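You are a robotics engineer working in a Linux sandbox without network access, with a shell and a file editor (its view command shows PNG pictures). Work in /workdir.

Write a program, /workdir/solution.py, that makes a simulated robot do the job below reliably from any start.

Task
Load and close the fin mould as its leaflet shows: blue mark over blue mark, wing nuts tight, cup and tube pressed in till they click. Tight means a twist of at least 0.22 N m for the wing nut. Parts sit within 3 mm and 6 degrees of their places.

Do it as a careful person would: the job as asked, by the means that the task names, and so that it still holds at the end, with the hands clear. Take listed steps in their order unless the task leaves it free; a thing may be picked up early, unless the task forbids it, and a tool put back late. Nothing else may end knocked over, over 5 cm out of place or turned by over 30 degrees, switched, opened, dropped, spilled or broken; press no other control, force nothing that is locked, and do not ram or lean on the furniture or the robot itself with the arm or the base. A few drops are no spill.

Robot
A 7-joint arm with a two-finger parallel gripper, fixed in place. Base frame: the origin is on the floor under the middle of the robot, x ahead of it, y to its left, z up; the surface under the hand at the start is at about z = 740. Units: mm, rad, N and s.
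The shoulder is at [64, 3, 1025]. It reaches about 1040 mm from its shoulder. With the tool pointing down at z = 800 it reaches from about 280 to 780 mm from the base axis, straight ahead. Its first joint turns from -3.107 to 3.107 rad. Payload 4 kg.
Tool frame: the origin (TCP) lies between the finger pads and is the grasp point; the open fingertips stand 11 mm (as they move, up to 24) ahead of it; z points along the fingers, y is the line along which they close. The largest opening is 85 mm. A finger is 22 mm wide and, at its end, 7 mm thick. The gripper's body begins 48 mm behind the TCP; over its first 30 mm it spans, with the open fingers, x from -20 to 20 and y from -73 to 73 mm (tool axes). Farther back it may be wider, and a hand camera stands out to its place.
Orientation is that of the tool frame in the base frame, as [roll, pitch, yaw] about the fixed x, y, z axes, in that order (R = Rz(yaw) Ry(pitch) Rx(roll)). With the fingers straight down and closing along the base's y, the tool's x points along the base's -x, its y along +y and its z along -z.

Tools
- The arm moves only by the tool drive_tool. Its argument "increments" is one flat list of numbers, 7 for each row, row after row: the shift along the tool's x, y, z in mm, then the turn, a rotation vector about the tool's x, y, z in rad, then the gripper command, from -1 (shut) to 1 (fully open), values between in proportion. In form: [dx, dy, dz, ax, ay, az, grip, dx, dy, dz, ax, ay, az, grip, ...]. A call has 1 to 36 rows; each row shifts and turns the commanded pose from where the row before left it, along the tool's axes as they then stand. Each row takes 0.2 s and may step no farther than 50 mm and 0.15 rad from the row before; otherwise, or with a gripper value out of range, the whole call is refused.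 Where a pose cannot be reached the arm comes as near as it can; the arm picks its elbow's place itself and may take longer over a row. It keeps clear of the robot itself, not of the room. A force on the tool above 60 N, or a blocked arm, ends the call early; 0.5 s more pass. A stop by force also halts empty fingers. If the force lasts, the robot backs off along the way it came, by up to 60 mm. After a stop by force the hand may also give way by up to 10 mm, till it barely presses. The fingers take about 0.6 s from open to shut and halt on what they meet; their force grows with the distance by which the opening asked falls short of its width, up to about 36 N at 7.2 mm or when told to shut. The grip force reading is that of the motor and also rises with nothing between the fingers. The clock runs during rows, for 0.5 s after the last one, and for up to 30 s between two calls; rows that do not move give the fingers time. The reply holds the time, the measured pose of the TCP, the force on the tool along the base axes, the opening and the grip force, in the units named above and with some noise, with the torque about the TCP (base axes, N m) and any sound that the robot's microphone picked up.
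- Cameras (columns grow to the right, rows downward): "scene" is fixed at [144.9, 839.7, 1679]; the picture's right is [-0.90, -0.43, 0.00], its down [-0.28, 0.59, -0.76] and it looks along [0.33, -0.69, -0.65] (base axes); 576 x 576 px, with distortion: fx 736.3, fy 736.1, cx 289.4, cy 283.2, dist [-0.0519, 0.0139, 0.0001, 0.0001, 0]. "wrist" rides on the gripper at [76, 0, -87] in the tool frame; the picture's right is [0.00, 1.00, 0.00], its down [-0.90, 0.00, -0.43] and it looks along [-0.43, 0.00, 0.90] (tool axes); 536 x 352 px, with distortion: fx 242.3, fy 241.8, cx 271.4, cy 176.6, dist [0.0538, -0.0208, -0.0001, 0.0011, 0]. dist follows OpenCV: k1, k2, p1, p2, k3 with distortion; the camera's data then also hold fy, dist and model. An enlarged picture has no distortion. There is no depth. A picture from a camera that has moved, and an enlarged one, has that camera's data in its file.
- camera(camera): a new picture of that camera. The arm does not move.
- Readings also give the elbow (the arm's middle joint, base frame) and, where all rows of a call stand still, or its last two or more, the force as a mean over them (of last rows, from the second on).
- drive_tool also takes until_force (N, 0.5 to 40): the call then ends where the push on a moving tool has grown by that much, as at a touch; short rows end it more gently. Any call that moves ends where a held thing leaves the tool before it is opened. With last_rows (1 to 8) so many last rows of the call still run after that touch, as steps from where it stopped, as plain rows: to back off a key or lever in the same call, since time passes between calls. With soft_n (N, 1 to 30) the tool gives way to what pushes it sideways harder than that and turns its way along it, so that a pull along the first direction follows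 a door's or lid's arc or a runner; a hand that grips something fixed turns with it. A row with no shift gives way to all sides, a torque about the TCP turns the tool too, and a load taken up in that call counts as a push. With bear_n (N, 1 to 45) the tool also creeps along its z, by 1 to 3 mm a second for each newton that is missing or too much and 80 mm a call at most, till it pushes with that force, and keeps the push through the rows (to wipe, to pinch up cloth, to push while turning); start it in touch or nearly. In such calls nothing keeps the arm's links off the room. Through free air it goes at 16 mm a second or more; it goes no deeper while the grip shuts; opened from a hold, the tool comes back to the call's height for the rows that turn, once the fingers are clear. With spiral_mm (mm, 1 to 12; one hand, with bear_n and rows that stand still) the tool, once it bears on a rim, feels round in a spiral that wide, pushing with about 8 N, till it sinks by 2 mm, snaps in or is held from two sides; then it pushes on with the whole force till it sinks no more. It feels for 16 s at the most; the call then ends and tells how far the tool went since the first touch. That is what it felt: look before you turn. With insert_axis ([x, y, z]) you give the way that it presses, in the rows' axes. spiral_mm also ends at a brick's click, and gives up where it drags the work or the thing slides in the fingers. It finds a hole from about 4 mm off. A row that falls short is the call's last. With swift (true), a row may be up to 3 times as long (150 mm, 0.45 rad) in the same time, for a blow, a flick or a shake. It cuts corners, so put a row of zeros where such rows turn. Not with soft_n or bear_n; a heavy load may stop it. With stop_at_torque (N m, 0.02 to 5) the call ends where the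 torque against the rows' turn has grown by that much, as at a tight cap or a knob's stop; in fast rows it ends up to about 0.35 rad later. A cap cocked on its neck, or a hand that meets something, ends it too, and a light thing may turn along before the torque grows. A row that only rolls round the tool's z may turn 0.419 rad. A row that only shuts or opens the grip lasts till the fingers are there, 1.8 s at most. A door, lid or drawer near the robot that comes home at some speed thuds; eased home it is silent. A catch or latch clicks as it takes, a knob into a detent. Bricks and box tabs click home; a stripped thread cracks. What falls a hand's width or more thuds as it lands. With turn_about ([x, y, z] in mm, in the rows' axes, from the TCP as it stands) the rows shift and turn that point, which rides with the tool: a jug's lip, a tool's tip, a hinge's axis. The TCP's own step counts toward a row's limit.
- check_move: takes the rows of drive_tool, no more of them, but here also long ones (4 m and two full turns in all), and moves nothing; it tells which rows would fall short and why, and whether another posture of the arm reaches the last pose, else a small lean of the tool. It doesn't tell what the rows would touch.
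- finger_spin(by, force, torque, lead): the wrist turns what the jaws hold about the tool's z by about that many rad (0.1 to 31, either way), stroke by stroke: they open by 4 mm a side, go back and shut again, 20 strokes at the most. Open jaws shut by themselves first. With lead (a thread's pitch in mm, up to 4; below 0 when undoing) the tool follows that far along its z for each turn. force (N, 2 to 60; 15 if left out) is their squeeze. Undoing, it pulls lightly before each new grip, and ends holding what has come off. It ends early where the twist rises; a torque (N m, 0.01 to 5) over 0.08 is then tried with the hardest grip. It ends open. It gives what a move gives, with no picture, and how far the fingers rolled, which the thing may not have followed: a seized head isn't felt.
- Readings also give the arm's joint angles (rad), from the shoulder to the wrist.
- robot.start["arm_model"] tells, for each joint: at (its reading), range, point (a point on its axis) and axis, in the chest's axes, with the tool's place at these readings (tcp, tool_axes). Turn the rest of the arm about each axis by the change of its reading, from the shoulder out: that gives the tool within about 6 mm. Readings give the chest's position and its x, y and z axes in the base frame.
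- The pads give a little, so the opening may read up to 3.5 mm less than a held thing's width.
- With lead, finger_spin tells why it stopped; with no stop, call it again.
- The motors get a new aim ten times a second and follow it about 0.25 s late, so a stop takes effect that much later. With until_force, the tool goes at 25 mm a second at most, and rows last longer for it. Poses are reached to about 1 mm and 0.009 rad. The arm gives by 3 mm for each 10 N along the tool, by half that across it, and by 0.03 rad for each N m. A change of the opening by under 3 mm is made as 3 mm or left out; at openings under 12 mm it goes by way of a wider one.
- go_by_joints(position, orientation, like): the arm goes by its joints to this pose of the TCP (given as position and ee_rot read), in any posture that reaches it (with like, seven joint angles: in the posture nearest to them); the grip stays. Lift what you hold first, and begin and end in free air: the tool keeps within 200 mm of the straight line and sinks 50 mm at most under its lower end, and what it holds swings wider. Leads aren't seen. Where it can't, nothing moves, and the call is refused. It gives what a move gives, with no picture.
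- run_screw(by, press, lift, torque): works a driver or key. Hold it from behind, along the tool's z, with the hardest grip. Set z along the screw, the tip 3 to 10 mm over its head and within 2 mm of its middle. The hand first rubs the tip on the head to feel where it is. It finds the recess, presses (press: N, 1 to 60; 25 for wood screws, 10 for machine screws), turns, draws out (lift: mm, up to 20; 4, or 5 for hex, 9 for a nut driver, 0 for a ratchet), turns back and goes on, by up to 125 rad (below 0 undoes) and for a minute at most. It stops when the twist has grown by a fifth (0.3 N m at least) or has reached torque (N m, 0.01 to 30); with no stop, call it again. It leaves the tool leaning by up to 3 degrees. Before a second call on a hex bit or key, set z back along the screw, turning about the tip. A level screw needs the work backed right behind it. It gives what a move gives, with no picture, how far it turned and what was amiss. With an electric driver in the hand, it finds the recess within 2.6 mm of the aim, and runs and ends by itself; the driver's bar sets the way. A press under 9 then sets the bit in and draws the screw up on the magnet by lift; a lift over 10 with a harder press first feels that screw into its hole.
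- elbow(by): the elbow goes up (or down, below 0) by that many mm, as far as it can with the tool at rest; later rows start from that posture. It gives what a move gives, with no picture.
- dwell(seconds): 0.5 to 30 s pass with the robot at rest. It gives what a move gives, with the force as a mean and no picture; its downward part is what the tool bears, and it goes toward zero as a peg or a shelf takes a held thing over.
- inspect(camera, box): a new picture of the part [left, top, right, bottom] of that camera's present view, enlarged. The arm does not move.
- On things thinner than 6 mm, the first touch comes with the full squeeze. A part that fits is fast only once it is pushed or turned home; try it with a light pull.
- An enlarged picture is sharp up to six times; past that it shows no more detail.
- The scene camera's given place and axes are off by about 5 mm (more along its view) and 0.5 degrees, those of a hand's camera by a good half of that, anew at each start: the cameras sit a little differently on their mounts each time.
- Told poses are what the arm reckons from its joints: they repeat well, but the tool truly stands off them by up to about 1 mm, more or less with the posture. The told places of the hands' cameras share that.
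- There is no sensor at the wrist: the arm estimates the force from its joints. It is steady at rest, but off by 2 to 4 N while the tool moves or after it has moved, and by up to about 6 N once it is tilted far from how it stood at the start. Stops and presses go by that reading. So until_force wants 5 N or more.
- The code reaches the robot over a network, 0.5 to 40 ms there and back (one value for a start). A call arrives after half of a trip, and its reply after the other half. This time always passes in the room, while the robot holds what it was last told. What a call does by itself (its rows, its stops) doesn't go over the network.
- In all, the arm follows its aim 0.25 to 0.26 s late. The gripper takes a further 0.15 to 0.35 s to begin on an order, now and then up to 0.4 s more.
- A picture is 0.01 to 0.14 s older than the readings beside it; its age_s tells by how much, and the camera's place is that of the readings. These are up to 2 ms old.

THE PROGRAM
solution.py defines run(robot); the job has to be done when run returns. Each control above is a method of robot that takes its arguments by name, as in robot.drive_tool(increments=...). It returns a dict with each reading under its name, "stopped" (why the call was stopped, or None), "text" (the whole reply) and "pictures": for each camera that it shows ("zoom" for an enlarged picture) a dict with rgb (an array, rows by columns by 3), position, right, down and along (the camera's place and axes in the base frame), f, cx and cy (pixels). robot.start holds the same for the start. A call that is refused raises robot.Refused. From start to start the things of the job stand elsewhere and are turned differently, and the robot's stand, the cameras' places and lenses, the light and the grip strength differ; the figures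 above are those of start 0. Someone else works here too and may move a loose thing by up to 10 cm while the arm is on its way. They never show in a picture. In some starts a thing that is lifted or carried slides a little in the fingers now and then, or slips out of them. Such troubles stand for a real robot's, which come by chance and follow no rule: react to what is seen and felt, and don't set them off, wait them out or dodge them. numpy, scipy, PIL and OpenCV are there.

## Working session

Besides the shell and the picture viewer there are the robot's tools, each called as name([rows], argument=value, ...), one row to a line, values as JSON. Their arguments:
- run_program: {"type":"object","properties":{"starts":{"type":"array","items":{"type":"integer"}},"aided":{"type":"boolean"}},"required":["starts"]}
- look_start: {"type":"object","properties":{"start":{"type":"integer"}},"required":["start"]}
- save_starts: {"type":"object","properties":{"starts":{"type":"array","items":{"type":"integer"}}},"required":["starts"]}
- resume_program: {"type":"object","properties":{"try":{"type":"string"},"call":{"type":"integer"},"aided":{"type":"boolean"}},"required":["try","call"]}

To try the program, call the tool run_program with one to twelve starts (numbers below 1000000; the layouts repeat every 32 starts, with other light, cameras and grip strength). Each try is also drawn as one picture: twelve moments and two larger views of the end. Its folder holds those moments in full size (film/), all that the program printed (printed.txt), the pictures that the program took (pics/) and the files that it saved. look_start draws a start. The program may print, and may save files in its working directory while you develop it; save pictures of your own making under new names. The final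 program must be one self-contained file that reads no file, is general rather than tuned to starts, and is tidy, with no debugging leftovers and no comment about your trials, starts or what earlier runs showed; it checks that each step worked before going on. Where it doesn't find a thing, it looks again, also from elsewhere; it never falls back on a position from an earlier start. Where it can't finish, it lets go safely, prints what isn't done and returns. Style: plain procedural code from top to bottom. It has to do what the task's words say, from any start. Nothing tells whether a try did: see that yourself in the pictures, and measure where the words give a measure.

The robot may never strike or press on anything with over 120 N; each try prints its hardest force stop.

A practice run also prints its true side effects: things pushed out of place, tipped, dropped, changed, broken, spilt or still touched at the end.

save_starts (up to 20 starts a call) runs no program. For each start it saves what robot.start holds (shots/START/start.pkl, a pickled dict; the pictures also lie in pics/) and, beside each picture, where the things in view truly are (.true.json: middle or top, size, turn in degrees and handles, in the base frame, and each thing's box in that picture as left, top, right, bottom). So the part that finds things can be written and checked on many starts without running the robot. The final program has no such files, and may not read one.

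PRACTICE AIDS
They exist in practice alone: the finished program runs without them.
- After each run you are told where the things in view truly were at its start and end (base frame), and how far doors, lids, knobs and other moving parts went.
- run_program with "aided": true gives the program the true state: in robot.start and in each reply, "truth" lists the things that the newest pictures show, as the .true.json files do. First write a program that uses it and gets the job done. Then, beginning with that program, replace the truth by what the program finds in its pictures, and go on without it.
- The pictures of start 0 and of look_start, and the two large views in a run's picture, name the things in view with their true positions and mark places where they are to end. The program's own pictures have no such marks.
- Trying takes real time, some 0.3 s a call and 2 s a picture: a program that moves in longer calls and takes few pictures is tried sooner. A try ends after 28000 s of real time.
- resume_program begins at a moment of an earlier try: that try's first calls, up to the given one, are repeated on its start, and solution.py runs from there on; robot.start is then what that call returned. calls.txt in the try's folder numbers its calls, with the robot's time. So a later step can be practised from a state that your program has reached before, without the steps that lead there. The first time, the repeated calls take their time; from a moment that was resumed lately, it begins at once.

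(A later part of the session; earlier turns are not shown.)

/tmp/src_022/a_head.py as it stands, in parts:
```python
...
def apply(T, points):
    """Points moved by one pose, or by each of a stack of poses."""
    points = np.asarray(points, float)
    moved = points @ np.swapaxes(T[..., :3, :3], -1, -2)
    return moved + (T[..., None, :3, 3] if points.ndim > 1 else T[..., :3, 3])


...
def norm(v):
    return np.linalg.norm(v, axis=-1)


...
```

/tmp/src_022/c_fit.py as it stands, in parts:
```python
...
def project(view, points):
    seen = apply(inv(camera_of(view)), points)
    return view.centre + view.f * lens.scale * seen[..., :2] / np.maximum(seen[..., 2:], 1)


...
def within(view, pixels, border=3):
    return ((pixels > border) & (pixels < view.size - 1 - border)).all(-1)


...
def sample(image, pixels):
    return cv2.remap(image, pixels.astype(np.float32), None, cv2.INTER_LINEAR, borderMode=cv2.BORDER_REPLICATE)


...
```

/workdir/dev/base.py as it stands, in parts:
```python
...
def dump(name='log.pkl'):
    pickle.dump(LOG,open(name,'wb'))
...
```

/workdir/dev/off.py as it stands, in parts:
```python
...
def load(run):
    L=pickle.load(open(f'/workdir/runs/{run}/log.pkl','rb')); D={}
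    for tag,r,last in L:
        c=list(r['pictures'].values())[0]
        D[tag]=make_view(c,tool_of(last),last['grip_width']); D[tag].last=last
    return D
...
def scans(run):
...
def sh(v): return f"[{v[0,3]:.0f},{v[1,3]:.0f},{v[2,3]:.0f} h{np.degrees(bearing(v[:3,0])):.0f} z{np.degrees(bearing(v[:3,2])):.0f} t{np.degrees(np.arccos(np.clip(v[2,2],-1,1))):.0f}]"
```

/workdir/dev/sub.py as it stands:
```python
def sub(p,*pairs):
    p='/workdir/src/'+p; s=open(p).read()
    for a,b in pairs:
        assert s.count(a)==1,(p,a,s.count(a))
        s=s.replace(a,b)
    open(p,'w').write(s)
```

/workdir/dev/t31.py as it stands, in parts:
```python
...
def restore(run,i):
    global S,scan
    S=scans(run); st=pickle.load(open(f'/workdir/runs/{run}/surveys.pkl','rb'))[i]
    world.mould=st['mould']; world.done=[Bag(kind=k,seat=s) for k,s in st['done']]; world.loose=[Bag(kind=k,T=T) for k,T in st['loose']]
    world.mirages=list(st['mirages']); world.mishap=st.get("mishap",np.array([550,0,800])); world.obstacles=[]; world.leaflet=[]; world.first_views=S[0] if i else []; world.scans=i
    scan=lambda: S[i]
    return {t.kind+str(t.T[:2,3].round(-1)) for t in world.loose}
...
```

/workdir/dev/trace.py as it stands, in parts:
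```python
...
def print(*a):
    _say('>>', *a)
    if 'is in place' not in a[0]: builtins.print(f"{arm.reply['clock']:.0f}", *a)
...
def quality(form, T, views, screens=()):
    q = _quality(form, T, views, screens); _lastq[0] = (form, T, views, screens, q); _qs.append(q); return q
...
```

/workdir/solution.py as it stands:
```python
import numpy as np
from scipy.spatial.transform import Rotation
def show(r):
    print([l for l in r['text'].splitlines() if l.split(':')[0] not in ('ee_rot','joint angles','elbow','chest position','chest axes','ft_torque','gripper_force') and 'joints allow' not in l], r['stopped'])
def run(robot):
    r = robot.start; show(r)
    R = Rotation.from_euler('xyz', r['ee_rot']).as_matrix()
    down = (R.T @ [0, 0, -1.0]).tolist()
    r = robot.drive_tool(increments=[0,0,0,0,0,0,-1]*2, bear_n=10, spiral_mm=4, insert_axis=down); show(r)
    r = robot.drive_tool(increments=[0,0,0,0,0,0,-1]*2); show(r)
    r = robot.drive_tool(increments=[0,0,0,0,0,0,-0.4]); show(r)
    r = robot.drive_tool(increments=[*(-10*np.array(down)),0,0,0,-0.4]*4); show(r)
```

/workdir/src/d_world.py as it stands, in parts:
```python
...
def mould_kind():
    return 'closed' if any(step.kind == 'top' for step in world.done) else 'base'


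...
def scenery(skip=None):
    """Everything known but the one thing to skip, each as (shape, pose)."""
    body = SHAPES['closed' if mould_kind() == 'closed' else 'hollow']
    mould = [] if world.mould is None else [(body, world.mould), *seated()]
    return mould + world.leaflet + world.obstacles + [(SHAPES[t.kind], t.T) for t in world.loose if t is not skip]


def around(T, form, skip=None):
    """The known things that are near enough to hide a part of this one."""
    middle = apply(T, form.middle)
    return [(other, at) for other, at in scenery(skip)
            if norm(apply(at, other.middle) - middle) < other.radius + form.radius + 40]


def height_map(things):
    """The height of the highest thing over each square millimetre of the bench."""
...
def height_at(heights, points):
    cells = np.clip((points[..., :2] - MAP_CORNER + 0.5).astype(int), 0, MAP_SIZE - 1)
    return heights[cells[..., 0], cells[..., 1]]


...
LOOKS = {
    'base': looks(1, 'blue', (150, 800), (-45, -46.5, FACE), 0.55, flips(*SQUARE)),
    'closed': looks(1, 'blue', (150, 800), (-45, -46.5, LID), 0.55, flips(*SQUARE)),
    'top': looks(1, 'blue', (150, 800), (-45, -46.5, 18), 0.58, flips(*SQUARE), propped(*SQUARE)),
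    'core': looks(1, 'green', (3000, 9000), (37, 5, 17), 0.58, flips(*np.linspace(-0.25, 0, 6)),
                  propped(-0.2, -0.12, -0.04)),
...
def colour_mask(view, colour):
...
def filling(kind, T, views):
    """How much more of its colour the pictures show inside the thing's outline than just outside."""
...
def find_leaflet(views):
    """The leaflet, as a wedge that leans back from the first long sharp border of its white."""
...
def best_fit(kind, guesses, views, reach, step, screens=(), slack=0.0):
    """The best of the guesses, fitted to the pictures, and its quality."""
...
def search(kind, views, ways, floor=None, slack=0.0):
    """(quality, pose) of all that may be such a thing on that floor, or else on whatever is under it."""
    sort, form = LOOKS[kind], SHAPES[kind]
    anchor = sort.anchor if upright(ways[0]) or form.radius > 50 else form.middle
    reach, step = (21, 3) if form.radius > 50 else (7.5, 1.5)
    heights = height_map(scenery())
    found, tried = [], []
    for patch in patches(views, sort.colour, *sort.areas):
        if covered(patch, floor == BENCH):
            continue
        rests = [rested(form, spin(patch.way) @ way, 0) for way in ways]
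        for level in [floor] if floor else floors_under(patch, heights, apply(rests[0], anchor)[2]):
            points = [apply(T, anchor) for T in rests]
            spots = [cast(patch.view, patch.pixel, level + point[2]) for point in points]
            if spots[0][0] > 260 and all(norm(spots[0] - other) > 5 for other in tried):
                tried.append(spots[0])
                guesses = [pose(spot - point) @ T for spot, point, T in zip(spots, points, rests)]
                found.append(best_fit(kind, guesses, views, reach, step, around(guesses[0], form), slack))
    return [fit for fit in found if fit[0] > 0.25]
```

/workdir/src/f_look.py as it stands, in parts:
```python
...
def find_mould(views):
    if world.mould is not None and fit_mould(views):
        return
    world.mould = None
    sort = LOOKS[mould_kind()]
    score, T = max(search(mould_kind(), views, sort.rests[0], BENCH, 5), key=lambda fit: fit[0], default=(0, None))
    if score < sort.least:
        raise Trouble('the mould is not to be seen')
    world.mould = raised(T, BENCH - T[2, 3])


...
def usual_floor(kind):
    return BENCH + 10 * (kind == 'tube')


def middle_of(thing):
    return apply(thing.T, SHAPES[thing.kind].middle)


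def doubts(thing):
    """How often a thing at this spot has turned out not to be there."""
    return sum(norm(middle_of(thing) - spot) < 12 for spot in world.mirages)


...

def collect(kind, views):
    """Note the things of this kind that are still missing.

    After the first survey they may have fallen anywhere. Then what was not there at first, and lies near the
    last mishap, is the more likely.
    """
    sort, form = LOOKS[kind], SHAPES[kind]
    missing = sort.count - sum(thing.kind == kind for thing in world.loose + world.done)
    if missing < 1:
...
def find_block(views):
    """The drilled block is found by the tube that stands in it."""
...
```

View /workdir/v/a.png

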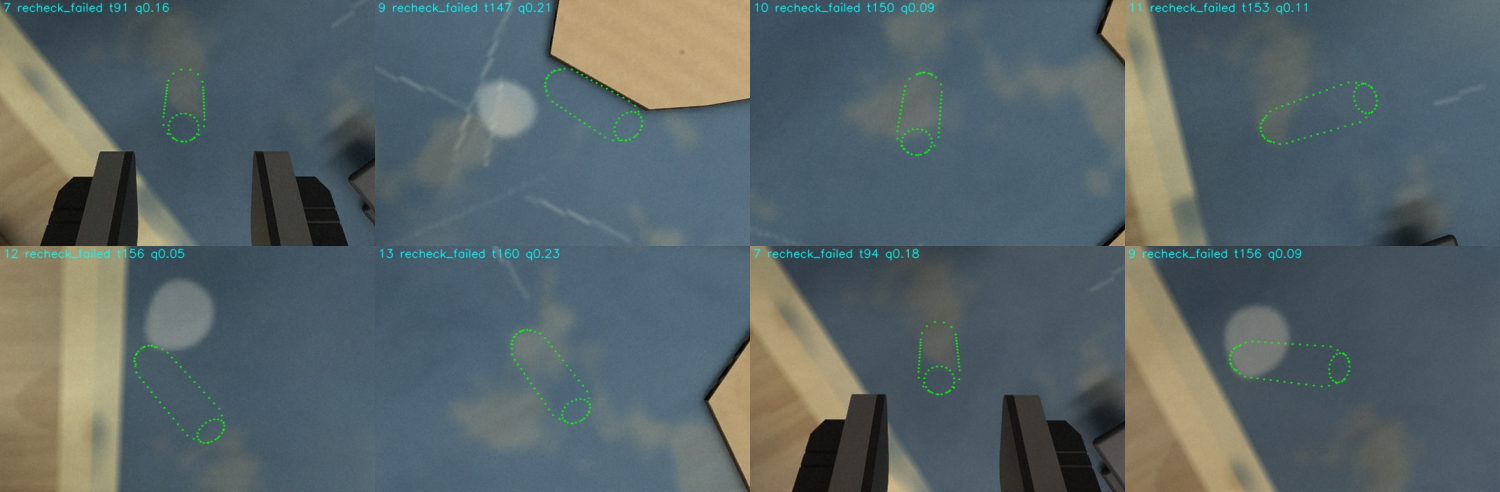

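```bash
cd /workdir && cat > dev/t45.py <<'EOF'
import sys; A=sys.argv; sys.argv=A[:1]
exec(open('/workdir/dev/t31.py').read())
# ranking of candidates: t45.py run i kind
run,i,kind=A[1],int(A[2]),A[3]
restore(run,i); views=S[i]; world.leaflet=find_leaflet(views); form=SHAPES[kind]
if i==0:
    st=pickle.load(open(f'/workdir/runs/{run}/surveys.pkl','rb'))[1]; world.mould=st['mould']; world.loose=[Bag(kind=k,T=T) for k,T in st['loose'] if k!=kind]
world.loose=[t for t in world.loose if t.kind!=kind]
out=[]
for g,(ways,kw) in enumerate([(LOOKS[kind].rests[0],dict(floor=usual_floor(kind)))]+[(w,dict(slack=1)) for w in LOOKS[kind].rests[:9*i]]):
    for q,T in search(kind,views,ways,**kw):
        f=filling(kind,T,views); f0=filling(kind,T,S[0]); q0=quality(form,T,S[0])
        out.append((q+.5*f-(i>0)*(.5*f0+.7*max(0,q0))+.1*(g==0),g,sh(T),f'q{q:.2f} fill{f:.2f} first fill{f0:.2f} q{q0:.2f}',q))
for o in sorted(out,reverse=True)[:9]: print(f'{o[0]:.2f}',*o[1:4])
print('by quality'); 
for o in sorted(out,key=lambda o:-o[4])[:6]: print(f'{o[0]:.2f}',*o[1:4])
EOF
(python3 dev/t45.py 026_start2 0 dowel; python3 dev/t45.py 026_start2 1 dowel) > v/x1.txt 2>&1 & (python3 dev/t45.py 026_start17 0 dowel;  python3 dev/t45.py 026_start17 1 dowel) > v/x2.txt 2>&1; wait; cat v/x1.txt v/x2.txt
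```

```text
0.97 0 [714,-344,740 h-20 z-23 t0] q0.46 fill0.83 first fill0.83 q0.46
0.97 0 [714,-345,740 h-22 z-85 t0] q0.44 fill0.86 first fill0.86 q0.44
0.70 0 [762,-274,740 h45 z5 t0] q0.58 fill0.03 first fill0.03 q0.58
0.68 0 [727,-41,740 h-35 z-6 t0] q0.56 fill0.05 first fill0.05 q0.56
by quality
0.70 0 [762,-274,740 h45 z5 t0] q0.58 fill0.03 first fill0.03 q0.58
0.68 0 [727,-41,740 h-35 z-6 t0] q0.56 fill0.05 first fill0.05 q0.56
0.97 0 [714,-344,740 h-20 z-23 t0] q0.46 fill0.83 first fill0.83 q0.46
0.97 0 [714,-345,740 h-22 z-85 t0] q0.44 fill0.86 first fill0.86 q0.44
0.87 3 [724,-537,743 h169 z162 t30] q0.44 fill0.89 first fill0.03 q-0.05
0.69 3 [713,-344,740 h-76 z-80 t29] q0.50 fill0.67 first fill0.03 q0.19
0.69 3 [713,-344,740 h-89 z-82 t29] q0.49 fill0.69 first fill0.03 q0.18
0.66 3 [714,-344,739 h-86 z-81 t29] q0.48 fill0.68 first fill0.04 q0.21
0.57 3 [651,-506,742 h140 z128 t26] q0.37 fill0.80 first fill0.26 q0.10
0.49 3 [739,-32,742 h-137 z-142 t24] q0.57 fill0.32 first fill0.12 q0.26
0.49 3 [773,-330,740 h-161 z-159 t32] q0.35 fill0.85 first fill0.54 q0.03
0.48 3 [668,-517,742 h172 z172 t27] q0.36 fill0.28 first fill0.02 q-0.12
0.48 0 [609,-540,740 h-20 z-85 t0] q0.25 fill0.11 first fill-0.14 q-0.11
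by quality
0.30 0 [727,-41,740 h-15 z110 t0] q0.58 fill0.05 first fill0.05 q0.54
0.20 1 [727,-41,740 h-15 z111 t0] q0.58 fill0.05 first fill0.05 q0.54
0.49 3 [739,-32,742 h-137 z-142 t24] q0.57 fill0.32 first fill0.12 q0.26
0.43 3 [738,-33,742 h-144 z-142 t22] q0.56 fill0.27 first fill0.13 q0.29
0.29 3 [746,-575,741 h-150 z-160 t20] q0.51 fill0.00 first fill0.00 q0.32
0.69 3 [713,-344,740 h-76 z-80 t29] q0.50 fill0.67 first fill0.03 q0.19
1.05 0 [716,-344,740 h-15 z-82 t0] q0.46 fill0.98 first fill0.98 q0.46
1.04 0 [716,-344,740 h-13 z-79 t0] q0.46 fill0.96 first fill0.96 q0.46
0.97 0 [714,-345,740 h-39 z-141 t0] q0.42 fill0.89 first fill0.89 q0.42
0.79 0 [670,-20,740 h88 z-22 t0] q0.65 fill0.09 first fill0.09 q0.65
0.69 0 [790,-276,740 h27 z29 t0] q0.58 fill0.03 first fill0.03 q0.58
0.41 0 [813,-505,740 h-29 z146 t0] q0.31 fill0.00 first fill0.00 q0.31
0.37 0 [564,-349,740 h45 z-179 t0] q0.25 fill0.04 first fill0.04 q0.25
by quality
0.79 0 [670,-20,740 h88 z-22 t0] q0.65 fill0.09 first fill0.09 q0.65
0.69 0 [790,-276,740 h27 z29 t0] q0.58 fill0.03 first fill0.03 q0.58
1.04 0 [716,-344,740 h-13 z-79 t0] q0.46 fill0.96 first fill0.96 q0.46
1.05 0 [716,-344,740 h-15 z-82 t0] q0.46 fill0.98 first fill0.98 q0.46
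0.97 0 [714,-345,740 h-39 z-141 t0] q0.42 fill0.89 first fill0.89 q0.42
0.41 0 [813,-505,740 h-29 z146 t0] q0.31 fill0.00 first fill0.00 q0.31
0.78 3 [713,-344,742 h-68 z-79 t29] q0.49 fill0.92 first fill0.11 q0.15
0.76 3 [713,-344,741 h-67 z-79 t29] q0.48 fill0.91 first fill0.11 q0.18
0.73 3 [713,-344,741 h-85 z-80 t29] q0.48 fill0.92 first fill0.15 q0.19
0.72 3 [714,-343,740 h-82 z-82 t27] q0.50 fill1.00 first fill0.23 q0.24
0.69 3 [775,-337,742 h-155 z-151 t32] q0.33 fill0.76 first fill0.05 q-0.02
0.67 3 [715,-345,742 h-154 z-155 t29] q0.37 fill0.73 first fill0.00 q0.10
0.66 3 [439,361,741 h-40 z-43 t23] q0.46 fill0.82 first fill0.10 q0.23
0.66 3 [609,-448,742 h-149 z-143 t27] q0.28 fill0.96 first fill0.10 q0.07
0.63 0 [563,-460,740 h30 z-19 t0] q0.26 fill0.57 first fill0.03 q-0.11
by quality
0.30 1 [788,-275,741 h27 z128 t0] q0.60 fill0.11 first fill0.00 q0.51
0.39 0 [789,-275,740 h27 z106 t0] q0.59 fill0.12 first fill0.00 q0.52
0.72 3 [714,-343,740 h-82 z-82 t27] q0.50 fill1.00 first fill0.23 q0.24
0.47 3 [804,-274,744 h-165 z-174 t27] q0.49 fill0.47 first fill0.12 q0.28
0.78 3 [713,-344,742 h-68 z-79 t29] q0.49 fill0.92 first fill0.11 q0.15
0.76 3 [713,-344,741 h-67 z-79 t29] q0.48 fill0.91 first fill0.11 q0.18
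```

```bash
cd /workdir && ls shots shots/0 shots/0/pics; ls runs/026_start2 | grep -v jpg; cat dev/t30.py; python3 -c "
import json,glob
d=json.load(open(sorted(glob.glob('/workdir/shots/0/pics/*scene*.true.json')+glob.glob('/workdir/shots/0/*scene*.true.json'))[0])); print(str(d)[:600])"
```

```text
shots:
0
1
10
11
12
13
14
15
16
17
18
19
2
3
4
5
6
7
8
9

shots/0:
pics
start.pkl

shots/0/pics:
000_scene.json
000_scene.png
000_scene.true.json
000_wrist.json
000_wrist.png
000_wrist.true.json
calls.txt
detail.txt
film
film.png
log.pkl
pics
printed.txt
scans.pkl
solution.py
surveys.pkl
trace.txt
exec(open('/workdir/dev/off.py').read())
import resource, tracemalloc
def rss(): return resource.getrusage(resource.RUSAGE_SELF).ru_maxrss/1024
start=pickle.load(open(sorted(glob.glob('/workdir/shots/*/start.pkl'))[0],'rb'))
joints=np.array(start['arm_model']['point'])
arm.shoulder=np.array(start['chest position'])+(*joints[0,:2],joints[1,2]); arm.upper,arm.fore=norm(joints[3]-joints[1]),norm(joints[5]-joints[3]); arm.hand=norm(start['arm_model']['tcp']-joints[5])
arm.reply={'joint angles':[0]*7}; arm.width=85; arm.held=None
print('base',rss())
S=scans(sys.argv[1]); print('scans',rss())
world.mould=None; world.scans=0; world.first_views=[]
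world.done, world.loose, world.leaflet, world.obstacles, world.mirages = [], [], [], [], []
calibrate=lambda v: None; scan=lambda: S[0]
survey(); print('survey',rss())
steps=leaflet_steps(); world.done=steps[:8]; world.loose=[t for t in world.loose if t.kind in ('cup','tube','block')]
thing=[t for t in world.loose if t.kind=='cup'][0]; step=steps[8]
tracemalloc.start(); t=time.time()
way=plan_move(thing,world.mould@step.seat@np.array(turns(24)),False,0); print('plan',rss(),tracemalloc.get_traced_memory()[1]/1e6,time.time()-t,way.cost,way.direct)
{'time_s': 0.0, 'things': [{'name': 'fin mould', 'centre': [557.0, 45.0, 770.0], 'size': [244.0, 146.0, 60.0], 'yaw': -9.0, 'tilt': 0, 'foot_top_z': [740.0, 800.0], 'box': [195, 302, 356, 413]}, {'name': 'steel dowel', 'centre': [747.0, 23.0, 758.0], 'size': [10.0, 10.0, 36.0], 'yaw': -100.0, 'tilt': 0, 'foot_top_z': [740.0, 776.0], 'box': [185, 302, 193, 318]}, {'name': 'steel dowel', 'centre': [532.0, -172.0, 758.0], 'size': [10.0, 10.0, 36.0], 'yaw': 136.0, 'tilt': 0, 'foot_top_z': [740.0, 776.0], 'box': [334, 272, 339, 288]}, {'name': 'brass bush', 'centre': [731.0, -106.0, 749.0], 'size':
```

```bash
cd /workdir && cat > dev/t46.py <<'EOF'
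import sys; A=sys.argv; sys.argv=A[:1]
exec(open('/workdir/dev/t31.py').read())
import json,os
# first surveys: quality and filling of true and false candidates
NAMES = dict(dowel='steel dowel', bush='brass bush', core='green fin core', top='mould top', nut='wing nut', cup='red pouring cup', tube='white vent tube')
runs=sorted(os.path.basename(os.path.dirname(p)) for p in glob.glob('/workdir/runs/02[2-6]*/scans.pkl'))
seen={}
for r in runs: seen[int(r.split('start')[1])]=r
rows=[]
for s,run in sorted(seen.items())[int(A[1])::2]:
    T_=json.load(open(f'/workdir/shots/{s%32}/pics/000_scene.true.json'))['things']
    S=scans(run); views=S[0]
    world.mould=None; world.done=[]; world.loose=[]; world.mirages=[]; world.obstacles=[]; world.first_views=[]; world.leaflet=find_leaflet(views)
    find_mould(views)
    for kind in ('top','core','cup','tube','nut','bush','dowel'):
        truth=[np.array(t['centre']) for t in T_ if t['name']==NAMES[kind]]; form=SHAPES[kind]; got=[]
        for q,T in sorted(search(kind,views,LOOKS[kind].rests[0],usual_floor(kind)),key=lambda f:-f[0]):
            m=apply(T,form.middle); k=[i for i,c in enumerate(truth) if norm((c-m)[:2])<(14 if kind in('cup','core','top') else 5)]
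            near=any(norm((c-m)[:2])<22 for c in truth)
            if k and k[0] not in got: got.append(k[0]); world.loose.append(Bag(kind=kind,T=T)); rows.append((s,kind,'true',q,filling(kind,T,views)))
            elif not near: rows.append((s,kind,'false',q,filling(kind,T,views),m.round()))
        if len(got)<LOOKS[kind].count: print(s,kind,'missing',len(truth),got,flush=True)
        if kind=='tube': find_block(views)
pickle.dump(rows,open(f'/workdir/v/rows{A[1]}.pkl','wb'))
EOF
export OMP_NUM_THREADS=1; python3 dev/t46.py 0 > v/x1.txt 2>&1 & python3 dev/t46.py 1 > v/x2.txt 2>&1; wait; cat v/x1.txt v/x2.txt; python3 - <<'EOF'
import pickle,numpy as np
R=sum((pickle.load(open(f'/workdir/v/rows{i}.pkl','rb')) for i in (0,1)),[])
for k in ('top','core','cup','tube','nut','bush','dowel'):
    t=np.array([r[3:5] for r in R if r[1]==k and r[2]=='true'])
    print(k,len(t),'q',np.percentile(t[:,0],(0,10,50)).round(2),'fill',np.percentile(t[:,1],(0,10,50,100)).round(2),'false:',[(r[0],round(float(r[3]),2),round(float(r[4]),2)) for r in sorted([r for r in R if r[1]==k and r[2]=='false'],key=lambda r:-r[3])[:7]])
EOF
```

```text
top 22 q [0.85 0.87 0.89] fill [0. 0. 0. 0.] false: []
core 22 q [0.9  0.91 0.91] fill [0.   0.   0.97 1.  ] false: []
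cup 22 q [0.68 0.79 0.82] fill [0.89 0.97 1.   1.  ] false: []
tube 22 q [0.72 0.86 0.9 ] fill [0.74 0.81 0.96 1.  ] false: [(5, 0.45, 0.71), (9, 0.44, 0.8), (12, 0.42, 0.65), (44, 0.41, 0.57), (18, 0.39, 0.73), (15, 0.37, 0.05), (3, 0.36, 0.22)]
nut 44 q [0.5  0.57 0.64] fill [0.6  0.75 0.83 1.  ] false: [(12, 0.41, 0.1), (44, 0.4, 0.08), (2, 0.34, 0.0), (17, 0.32, 0.59), (14, 0.31, 0.65), (2, 0.31, 0.49), (46, 0.31, 0.59)]
bush 44 q [0.79 0.82 0.87] fill [0.53 0.72 0.9  1.  ] false: []
dowel 44 q [0.54 0.57 0.64] fill [0.   0.05 0.2  0.58] false: [(17, 0.46, 0.96), (3, 0.46, 0.41), (2, 0.46, 0.83), (17, 0.46, 0.98), (12, 0.44, 0.22), (2, 0.44, 0.86), (44, 0.44, 0.37)]
```

```bash
cd /workdir && cat > /tmp/ed.py <<'EOF'
exec(open('/workdir/dev/sub.py').read())
sub('d_world.py',
('''    """(quality, pose) of all that may be such a thing on that floor, or else on whatever is under it."""
''','''    """(quality, pose, patch) of all that may be such a thing on that floor, or else on whatever is under it."""
'''),
('''                found.append(best_fit(kind, guesses, views, reach, step, around(guesses[0], form), slack))
''','''                found.append((*best_fit(kind, guesses, views, reach, step, around(guesses[0], form), slack), patch))
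'''))
s=open('/workdir/src/f_look.py').read()
a=s.index('def collect(kind, views):'); b=s.index('    tried = []\n    for _, thing')
sub('f_look.py',
('''    score, T = max(search(mould_kind(), views, sort.rests[0], BENCH, 5), key=lambda fit: fit[0], default=(0, None))
''','''    fits = search(mould_kind(), views, sort.rests[0], BENCH, 5)
    score, T, _ = max(fits, key=lambda fit: fit[0], default=(0, None, None))
'''),
(s[a:b],'''def novelty(kind, T, patch, views):
    """How much better these pictures show the thing than the first ones, in which it may be a stain or clutter."""
    spots = (patch.outline + patch.place) / 2
    stains = [sample(colour_mask(view, LOOKS[kind].colour), project(view, spots)[None]).mean()
              for view in world.first_views if within(view, project(view, spots)).all()]
    before = max(filling(kind, T, world.first_views), np.mean(stains or [0]))
    return 0.5 * (filling(kind, T, views) - before) - 0.7 * max(0, quality(SHAPES[kind], T, world.first_views))


def collect(kind, views):
    """Note the things of this kind that are still missing.

    After the first survey they may have fallen anywhere. Then what was not there at first, and lies near the
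    last mishap, is the more likely.
    """
    sort, form = LOOKS[kind], SHAPES[kind]
    missing = sort.count - sum(thing.kind == kind for thing in world.loose + world.done)
    if missing < 1:
        return
    fits = [(0.1, *fit) for fit in search(kind, views, sort.rests[0], usual_floor(kind))]
    for ways in sort.rests if world.first_views else ():
        leaning = ways is sort.rests[-1] and form.radius < 50
        fits += [(-0.1 * leaning, *fit) for fit in search(kind, views, ways, slack=1)]
    heights = height_map(scenery())
    ranked = []
    for bonus, score, T, patch in fits:
        thing = Bag(kind=kind, T=T, moved=bool(world.first_views))
        odds = bonus - 0.2 * doubts(thing)
        if world.first_views:
            score += max(novelty(kind, T, patch, views), 0 if bonus > 0 else -1)
            odds -= 0.0004 * norm(middle_of(thing) - world.mishap)
        buried = height_at(heights, middle_of(thing)) > middle_of(thing)[2] + 5
        if score > sort.least and not buried:
            ranked.append((score + odds, thing))
'''))
EOF
cp -r src /tmp/src_before; python3 /tmp/ed.py; cat dev/t40.py; grep -h "DROP" runs/024_start5/trace.txt | cut -c1-200; grep -c DROP runs/02[0-4]*/trace.txt | tr '\n' ' '
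```

```text
import sys; A=sys.argv; sys.argv=A[:1]
exec(open('/workdir/dev/t31.py').read())
print(arm.shoulder,arm.upper,arm.fore,arm.hand)
def side(T):
    forward=T[:3,2]; line=T[:3,3]-arm.hand*forward-arm.shoulder; stretch,way=norm(line),unit(line)
    c=np.clip((arm.fore**2+stretch**2-arm.upper**2)/(2*arm.fore*stretch),-1,1); left=unit(np.cross(UP,way))
    fore=c*way-np.sqrt(1-c*c)*np.cross(way,left); hinge=np.cross(fore,forward)
    return np.arctan2(hinge@np.cross(fore,left),hinge@left)
for f in sorted(glob.glob('/workdir/runs/01[5-9]*/log.pkl')+glob.glob('/workdir/runs/02*/log.pkl')):
    run=f.split('/')[-2]; L=pickle.load(open(f,'rb')); tr=open(f.replace('log.pkl','trace.txt')).read().splitlines()
    bad=[float(l.split()[0]) for l in tr if 'out of reach' in l and 'joint' in l]
    last=None
    for d in L:
        T=d['tool']
        if 'joints' not in d or -T[2,2]>.9 or not(d['tag'].endswith('/take') or d['tag'].endswith('measure_load') and 'take' not in d['tag']): continue
        key=(d['tag'].split('/')[-2:][0],round(T[0,3]/20),round(T[1,3]/20))
        if key==last: continue
        last=key
        s,b,r=posture(T); q=np.array(d['joints'])
        flag='BAD' if any(0<t-d['clock']<22 for t in bad) and d['tag'].endswith('/take') else ''
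        if flag or abs(side(T))>1.3 or b<.55: print(f"{run:12}{d['clock']:6.0f} {d['tag'][-14:]:15} r{norm(T[:2,3]):.0f} t{np.degrees(np.arccos(-T[2,2])):.0f} str{s:.0f} bend{b:.2f} side{side(T):5.2f} roll{r:5.2f} q3,5,6,7 {q[[2,4,5,6]].round(1)} {flag}")
  77.6 DROP core 12 35 [485.4,-125.5,807.0 h-96 t3.3] [([455.0, -164.0, 749.0], 0)]
 176.2 DROP top 3 23 [466.4,146.8,836.3 h-23 t0.1] [([457.0, 155.0, 764.0], 0)]
 285.3 DROP nut 1 40 [534.9,18.9,796.4 h-25 t0.5] [([529.0, 9.0, 751.0], 0), ([522.0, -260.0, 751.0], 0)]
 575.1 DROP nut 6 49 [540.8,-222.3,800.4 h-46 t0.6] [([663.0, 155.0, 803.0], 0), ([536.0, -230.0, 751.0], 0)]
 981.5 DROP cup 1 48 [461.8,-207.8,800.9 h106 t50.2] [([482.0, -233.0, 755.0], 90)]
1116.9 DROP tube 15 20 [666.0,10.4,856.4 h-97 t0.1] [([666.0, -16.0, 817.0], 0)]
runs/020_start11/trace.txt:6 runs/020_start12/trace.txt:6 runs/020_start13/trace.txt:5 runs/020_start15/trace.txt:6 runs/020_start16/trace.txt:6 runs/020_start3/trace.txt:6 runs/021_start10/trace.txt:4 runs/021_start17/trace.txt:4 runs/021_start19/trace.txt:4 runs/021_start4/trace.txt:4 runs/021_start5/trace.txt:4 runs/021_start8/trace.txt:4 runs/022_start11/trace.txt:6 runs/022_start14/trace.txt:6 runs/022_start15/trace.txt:6 runs/022_start16/trace.txt:6 runs/022_start3/trace.txt:6 runs/022_start7/trace.txt:6 runs/023_start11/trace.txt:6 runs/023_start14/trace.txt:6 runs/023_start15/trace.txt:6 runs/023_start16/trace.txt:5 runs/023_start3/trace.txt:5 runs/023_start7/trace.txt:6 runs/024_start10/trace.txt:2 runs/024_start13/trace.txt:6 runs/024_start17/trace.txt:6 runs/024_start4/trace.txt:6 runs/024_start5/trace.txt:6 runs/024_start8/trace.txt:6 
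```

```bash
cd /workdir && ls && cat build.sh && wc -l src/*.py && diff -r /tmp/src_before src | head -200
```

```text
__pycache__
build.sh
dev
mont.py
pics
runs
shots
solution.py
src
start0
tr.sh
v
#!/bin/bash
# ./build.sh            -> solution.py from src/*.py
# ./build.sh dev/x.py   -> the same with dev files appended
cd /workdir && cat src/*.py "$@" > solution.py && python3 -m py_compile solution.py && wc -l solution.py
  120 src/a_head.py
  105 src/b_shapes.py
  179 src/c_fit.py
  239 src/d_world.py
  372 src/e_arm.py
  202 src/f_look.py
  436 src/g_job.py
 1653 total
diff -r /tmp/src_before/d_world.py src/d_world.py
222c222
<     """(quality, pose) of all that may be such a thing on that floor, or else on whatever is under it."""
---
>     """(quality, pose, patch) of all that may be such a thing on that floor, or else on whatever is under it."""
238c238
<                 found.append(best_fit(kind, guesses, views, reach, step, around(guesses[0], form), slack))
---
>                 found.append((*best_fit(kind, guesses, views, reach, step, around(guesses[0], form), slack), patch))
diff -r /tmp/src_before/f_look.py src/f_look.py
61c61,62
<     score, T = max(search(mould_kind(), views, sort.rests[0], BENCH, 5), key=lambda fit: fit[0], default=(0, None))
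---
>     fits = search(mould_kind(), views, sort.rests[0], BENCH, 5)
>     score, T, _ = max(fits, key=lambda fit: fit[0], default=(0, None, None))
127a129,137
> def novelty(kind, T, patch, views):
>     """How much better these pictures show the thing than the first ones, in which it may be a stain or clutter."""
>     spots = (patch.outline + patch.place) / 2
>     stains = [sample(colour_mask(view, LOOKS[kind].colour), project(view, spots)[None]).mean()
>               for view in world.first_views if within(view, project(view, spots)).all()]
>     before = max(filling(kind, T, world.first_views), np.mean(stains or [0]))
>     return 0.5 * (filling(kind, T, views) - before) - 0.7 * max(0, quality(SHAPES[kind], T, world.first_views))
> 
> 
144c154
<     for bonus, score, T in fits:
---
>     for bonus, score, T, patch in fits:
146c156
<         news, odds = 0.5 * filling(kind, T, views), bonus - 0.2 * doubts(thing)
---
>         odds = bonus - 0.2 * doubts(thing)
148c158
<             news -= 0.5 * filling(kind, T, world.first_views) + 0.7 * max(0, quality(form, T, world.first_views))
---
>             score += max(novelty(kind, T, patch, views), 0 if bonus > 0 else -1)
151,152c161,162
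<         if score + (0 if bonus > 0 else news) > sort.least and not buried:
<             ranked.append((score + news + odds, thing))
---
>         if score > sort.least and not buried:
>             ranked.append((score + odds, thing))
```

```bash
cd /workdir && cat src/a_head.py src/b_shapes.py
```

```text
"""Load and close the fin mould: dowels, bushes, core, top, wing nuts, cup, tube.

Lengths are in mm, angles in rad. A pose is a 4 x 4 matrix in the base frame.
A part's own frame has its origin under its foot and z upward as it sits in the mould.
"""
from functools import lru_cache
from itertools import product

import cv2
import numpy as np
from scipy.spatial import ConvexHull
from scipy.spatial.transform import Rotation

BENCH = 740.0
UP = np.array([0.0, 0.0, 1.0])


class Bag:
    """A plain record."""

    def __init__(self, **fields):
        vars(self).update(fields)


class Trouble(Exception):
    """A step did not work; it may be tried again."""


arm = Bag()      # the robot, its last reading, the grip command and what it holds
lens = Bag()     # the correction of the hand camera's mount and focal length
world = Bag()    # the mould, the parts that sit in it and the loose things


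# ---------------------------------------------------------------- geometry

def pose(place=(0, 0, 0), turn=(0, 0, 0)):
    T = np.eye(4)
    T[:3, :3] = cv2.Rodrigues(np.array(turn, float))[0]
    T[:3, 3] = place
    return T


def spin(angle):
    return pose(turn=(0, 0, angle))


def lean(angle):
    return pose(turn=(0, angle, 0))


def about(point, T):
    """The motion T, made about the given point."""
    return pose(point) @ T @ pose(-np.asarray(point, float))


def apply(T, points):
    """Points moved by one pose, or by each of a stack of poses."""
    points = np.asarray(points, float)
    moved = points @ np.swapaxes(T[..., :3, :3], -1, -2)
    return moved + (T[..., None, :3, 3] if points.ndim > 1 else T[..., :3, 3])


def inv(T):
    return np.linalg.inv(T)


def turn_of(T):
    return Rotation.from_matrix(T[:3, :3]).as_rotvec()


def bearing(v):
    return np.arctan2(v[..., 1], v[..., 0])


def wrap(angle):
    return (angle + np.pi) % (2 * np.pi) - np.pi


def norm(v):
    return np.linalg.norm(v, axis=-1)


def unit(v):
    return v / np.maximum(norm(v), 1e-9)[..., None]


def round_about(count):
    return np.arange(count) * 2 * np.pi / count


def circle(radius, z, x=0.0, y=0.0):
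    a = round_about(32)
    return np.stack([x + radius * np.cos(a), y + radius * np.sin(a), np.full(32, float(z))], 1)


def lathe(*profile, x=0.0, y=0.0):
    return np.vstack([circle(radius, z, x, y) for radius, z in profile])


def block(xs, ys, zs):
    return np.array(list(product(xs, ys, zs)), float)


def level(outline, z):
    return np.array([(x, y, z) for x, y in outline], float)


def rectangle(xs, ys, z):
    return level([(xs[i], ys[j]) for i, j in ((0, 0), (1, 0), (1, 1), (0, 1))], z)


def along(corners, spacing):
    """Evenly spaced points on a closed polygon, and its direction at each."""
    sides = np.roll(corners, -1, 0) - corners
    ends = np.cumsum(norm(sides))
    count = max(20, int(ends[-1] / spacing))
    s = (np.arange(count) + 0.5) * ends[-1] / count
    i = np.searchsorted(ends, s)
    way = unit(sides[i])
    return corners[i] + sides[i] - way * (ends[i] - s)[:, None], way


# ---------------------------------------------------------------- shapes

def shape(solids, marks=(), spacing=2.0):
    """A thing as convex solids and closed lines on their faces."""
    corners = np.vstack(solids)
    planes = [np.unique(ConvexHull(solid).equations.round(4), axis=0) for solid in solids]
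    middle = (corners.min(0) + corners.max(0)) / 2
    return Bag(solids=solids, marks=[along(mark, spacing) for mark in marks], planes=planes,
               spacing=spacing, corners=corners, middle=middle, radius=norm(corners - middle).max())


DOWEL_HOLES = [(-90, 36), (90, 36)]
STUDS = [(-94, -8), (94, -8)]
PINS = [(-47, 12), (-47, -14)]
CUP_HOLE = (-50, -8)
VENT = (52, 13)
FACE, FLOOR, LID = 34.0, 25.5, 52.0    # over the bench: the base's face, its cavity, the top's face
BLUE_MARK = (-60, -30), (-52, -41)
FIN = [(-18, 28.9), (108.5, 26.5), (114, 17.8), (104.2, 2.2), (78.8, -13.8), (37.5, -26), (-18, -29)]
WING = [(7, 2.5), (15.6, 7), (21.1, 14.8), (19.6, 21.2), (14.8, 21.5), (7, 11)]
PLATE, FLANGE = ((-109.8, 109.8), (-54.8, 54.8)), ((-122, 122), (-73, 73))
HANDLE = (-23.5, 29.2), (-9, 9)


def stud_solids(foot):
    return [lathe((4, foot), (4, 59), (3.03, 60), x=x, y=y) for x, y in STUDS]


def pin_solids(foot):
    return [lathe((3, foot), (3, 36), (1.56, 39.4), x=x, y=y) for x, y in PINS]


def cavity_walls():
    """The base above the cavity's floor, as the piece beyond each side of the cavity."""
    plate = rectangle(*PLATE, 0)[:, :2].astype(np.float32)
    rim = np.array(FIN) + np.mean(PINS, 0)
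    walls = []
    for a, b in zip(rim, np.roll(rim, -1, 0)):
        way = 300 * unit(b - a)
        beyond = np.float32([a - way, b + way, b + way + way[::-1] * (-1, 1), a - way + way[::-1] * (-1, 1)])
        outline = cv2.intersectConvexConvex(plate, beyond)[1][:, 0]
        walls.append(np.vstack([level(outline, FLOOR - 1), level(outline, FACE)]))
    return walls


def top_marks(z):
    return ([rectangle(*PLATE, z), rectangle(*BLUE_MARK, z)]
            + [circle(5.1, z - 0.4, *CUP_HOLE), circle(4.1, z - 0.4, *VENT)]
            + [circle(5.15, z - 1.1, x, y) for x, y in DOWEL_HOLES + STUDS])


SHAPES = {
    'base': shape(
        [block(*FLANGE, (0, 12)), block(*PLATE, (12, FACE))] + stud_solids(FACE) + pin_solids(FACE),
        [rectangle(*FLANGE, 12), rectangle(*PLATE, FACE), rectangle(*BLUE_MARK, FACE)]
        + [circle(5.2, FACE - 0.8, x, y) for x, y in DOWEL_HOLES]
        + [circle(3.03, 60, x, y) for x, y in STUDS] + [circle(1.56, 39.4, x, y) for x, y in PINS], spacing=5),
    'hollow': shape(
        [block(*FLANGE, (0, 12)), block(*PLATE, (12, FLOOR))] + cavity_walls() + stud_solids(FACE) + pin_solids(FLOOR)),
    'closed': shape(
        [block(*FLANGE, (0, 12)), block(*PLATE, (12, LID)), block(*HANDLE, (LID, LID + 30))] + stud_solids(LID),
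        [rectangle(*FLANGE, 12)] + top_marks(LID), spacing=5),
    'top': shape([block(*PLATE, (0, 18)), block(*HANDLE, (18, 48))], top_marks(18), spacing=5),
    'core': shape(
        [np.vstack([level(FIN, 0), level(FIN, 17)])],
        [circle(7.5, z, 0, y) for y in (-13, 13) for z in (0.9, 16.1)], spacing=4),
    'dowel': shape(
        [lathe((3.55, 0), (5, 4), (5, 32), (3.55, 36))], [circle(3.55, 0), circle(3.55, 36)], spacing=2.5),
    'bush': shape(
        [lathe((6.95, 0.4), (6.95, 16.6))], [circle(r, z) for r in (4.15, 6.5) for z in (0, 17)]),
    'nut': shape(
        [lathe((11.5, 0), (11.5, 2.6)), lathe((7.5, 2.6), (7.5, 10.8))]
        + [np.array([(side * x, y, z) for x, z in WING for y in (-1.5, 1.5)]) for side in (-1, 1)],
        [circle(4.8, 11), circle(7.1, 11), circle(4.8, 0)]),
    'cup': shape(
        [lathe((15.2, 8), (16, 8.8), (16, 39.7), (15.7, 40)), lathe((4.4, 0), (4.85, 0.5), (4.85, 8))],
        [circle(13.7, 40), circle(3, 0)]),
    'tube': shape(
        [lathe((6.5, 8), (6.5, 49.5), (6, 50)), lathe((3.4, 0), (3.85, 0.5), (3.85, 8))],
        [circle(3.95, 50)], spacing=2.5),
    'block': shape(
        [block((-98, 98), (-24, 24), (0, 18))], [circle(5.5, 17.5, x) for x in (-73, -28, 74)], spacing=5),
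}


def tip(width):
    """How far the fingertips stand ahead of the TCP at this opening."""
    return np.sqrt(57.15 ** 2 - (width / 2 - 5.5) ** 2) - 32.5


def hand_boxes(width):
    """The hand in the tool frame as boxes: fingers first, then its body, camera and wrist."""
    y, z = width / 2, tip(width)
    finger = [((-11, 11), (y, y + 7), (z - 38, z)),
              ((-8, 8), (y + 7, y + 14.5), (z - 38, z - 2)),
              ((-14, 14), (y + 7, y + 23), (z - 38, z - 22)),
              ((-19, 19), (min(y, 12), y + 32), (z - 65, z - 38))]
    other = [(xs, (-ys[1], -ys[0]), zs) for xs, ys, zs in finger]
    wide = max(y + 32, 64)
    return finger + other + [
        ((-20, 20), (-wide, wide), (-85, -48)), ((-38, 38), (-45, 45), (-140, -72)),
        ((-46, 46), (-46, 46), (-360, -140)), ((63, 101), (-14, 14), (-118, -81)),
        ((40, 90), (-48, 48), (-170, -135)), ((-66, -38), (-20, 20), (-150, -95))]
```

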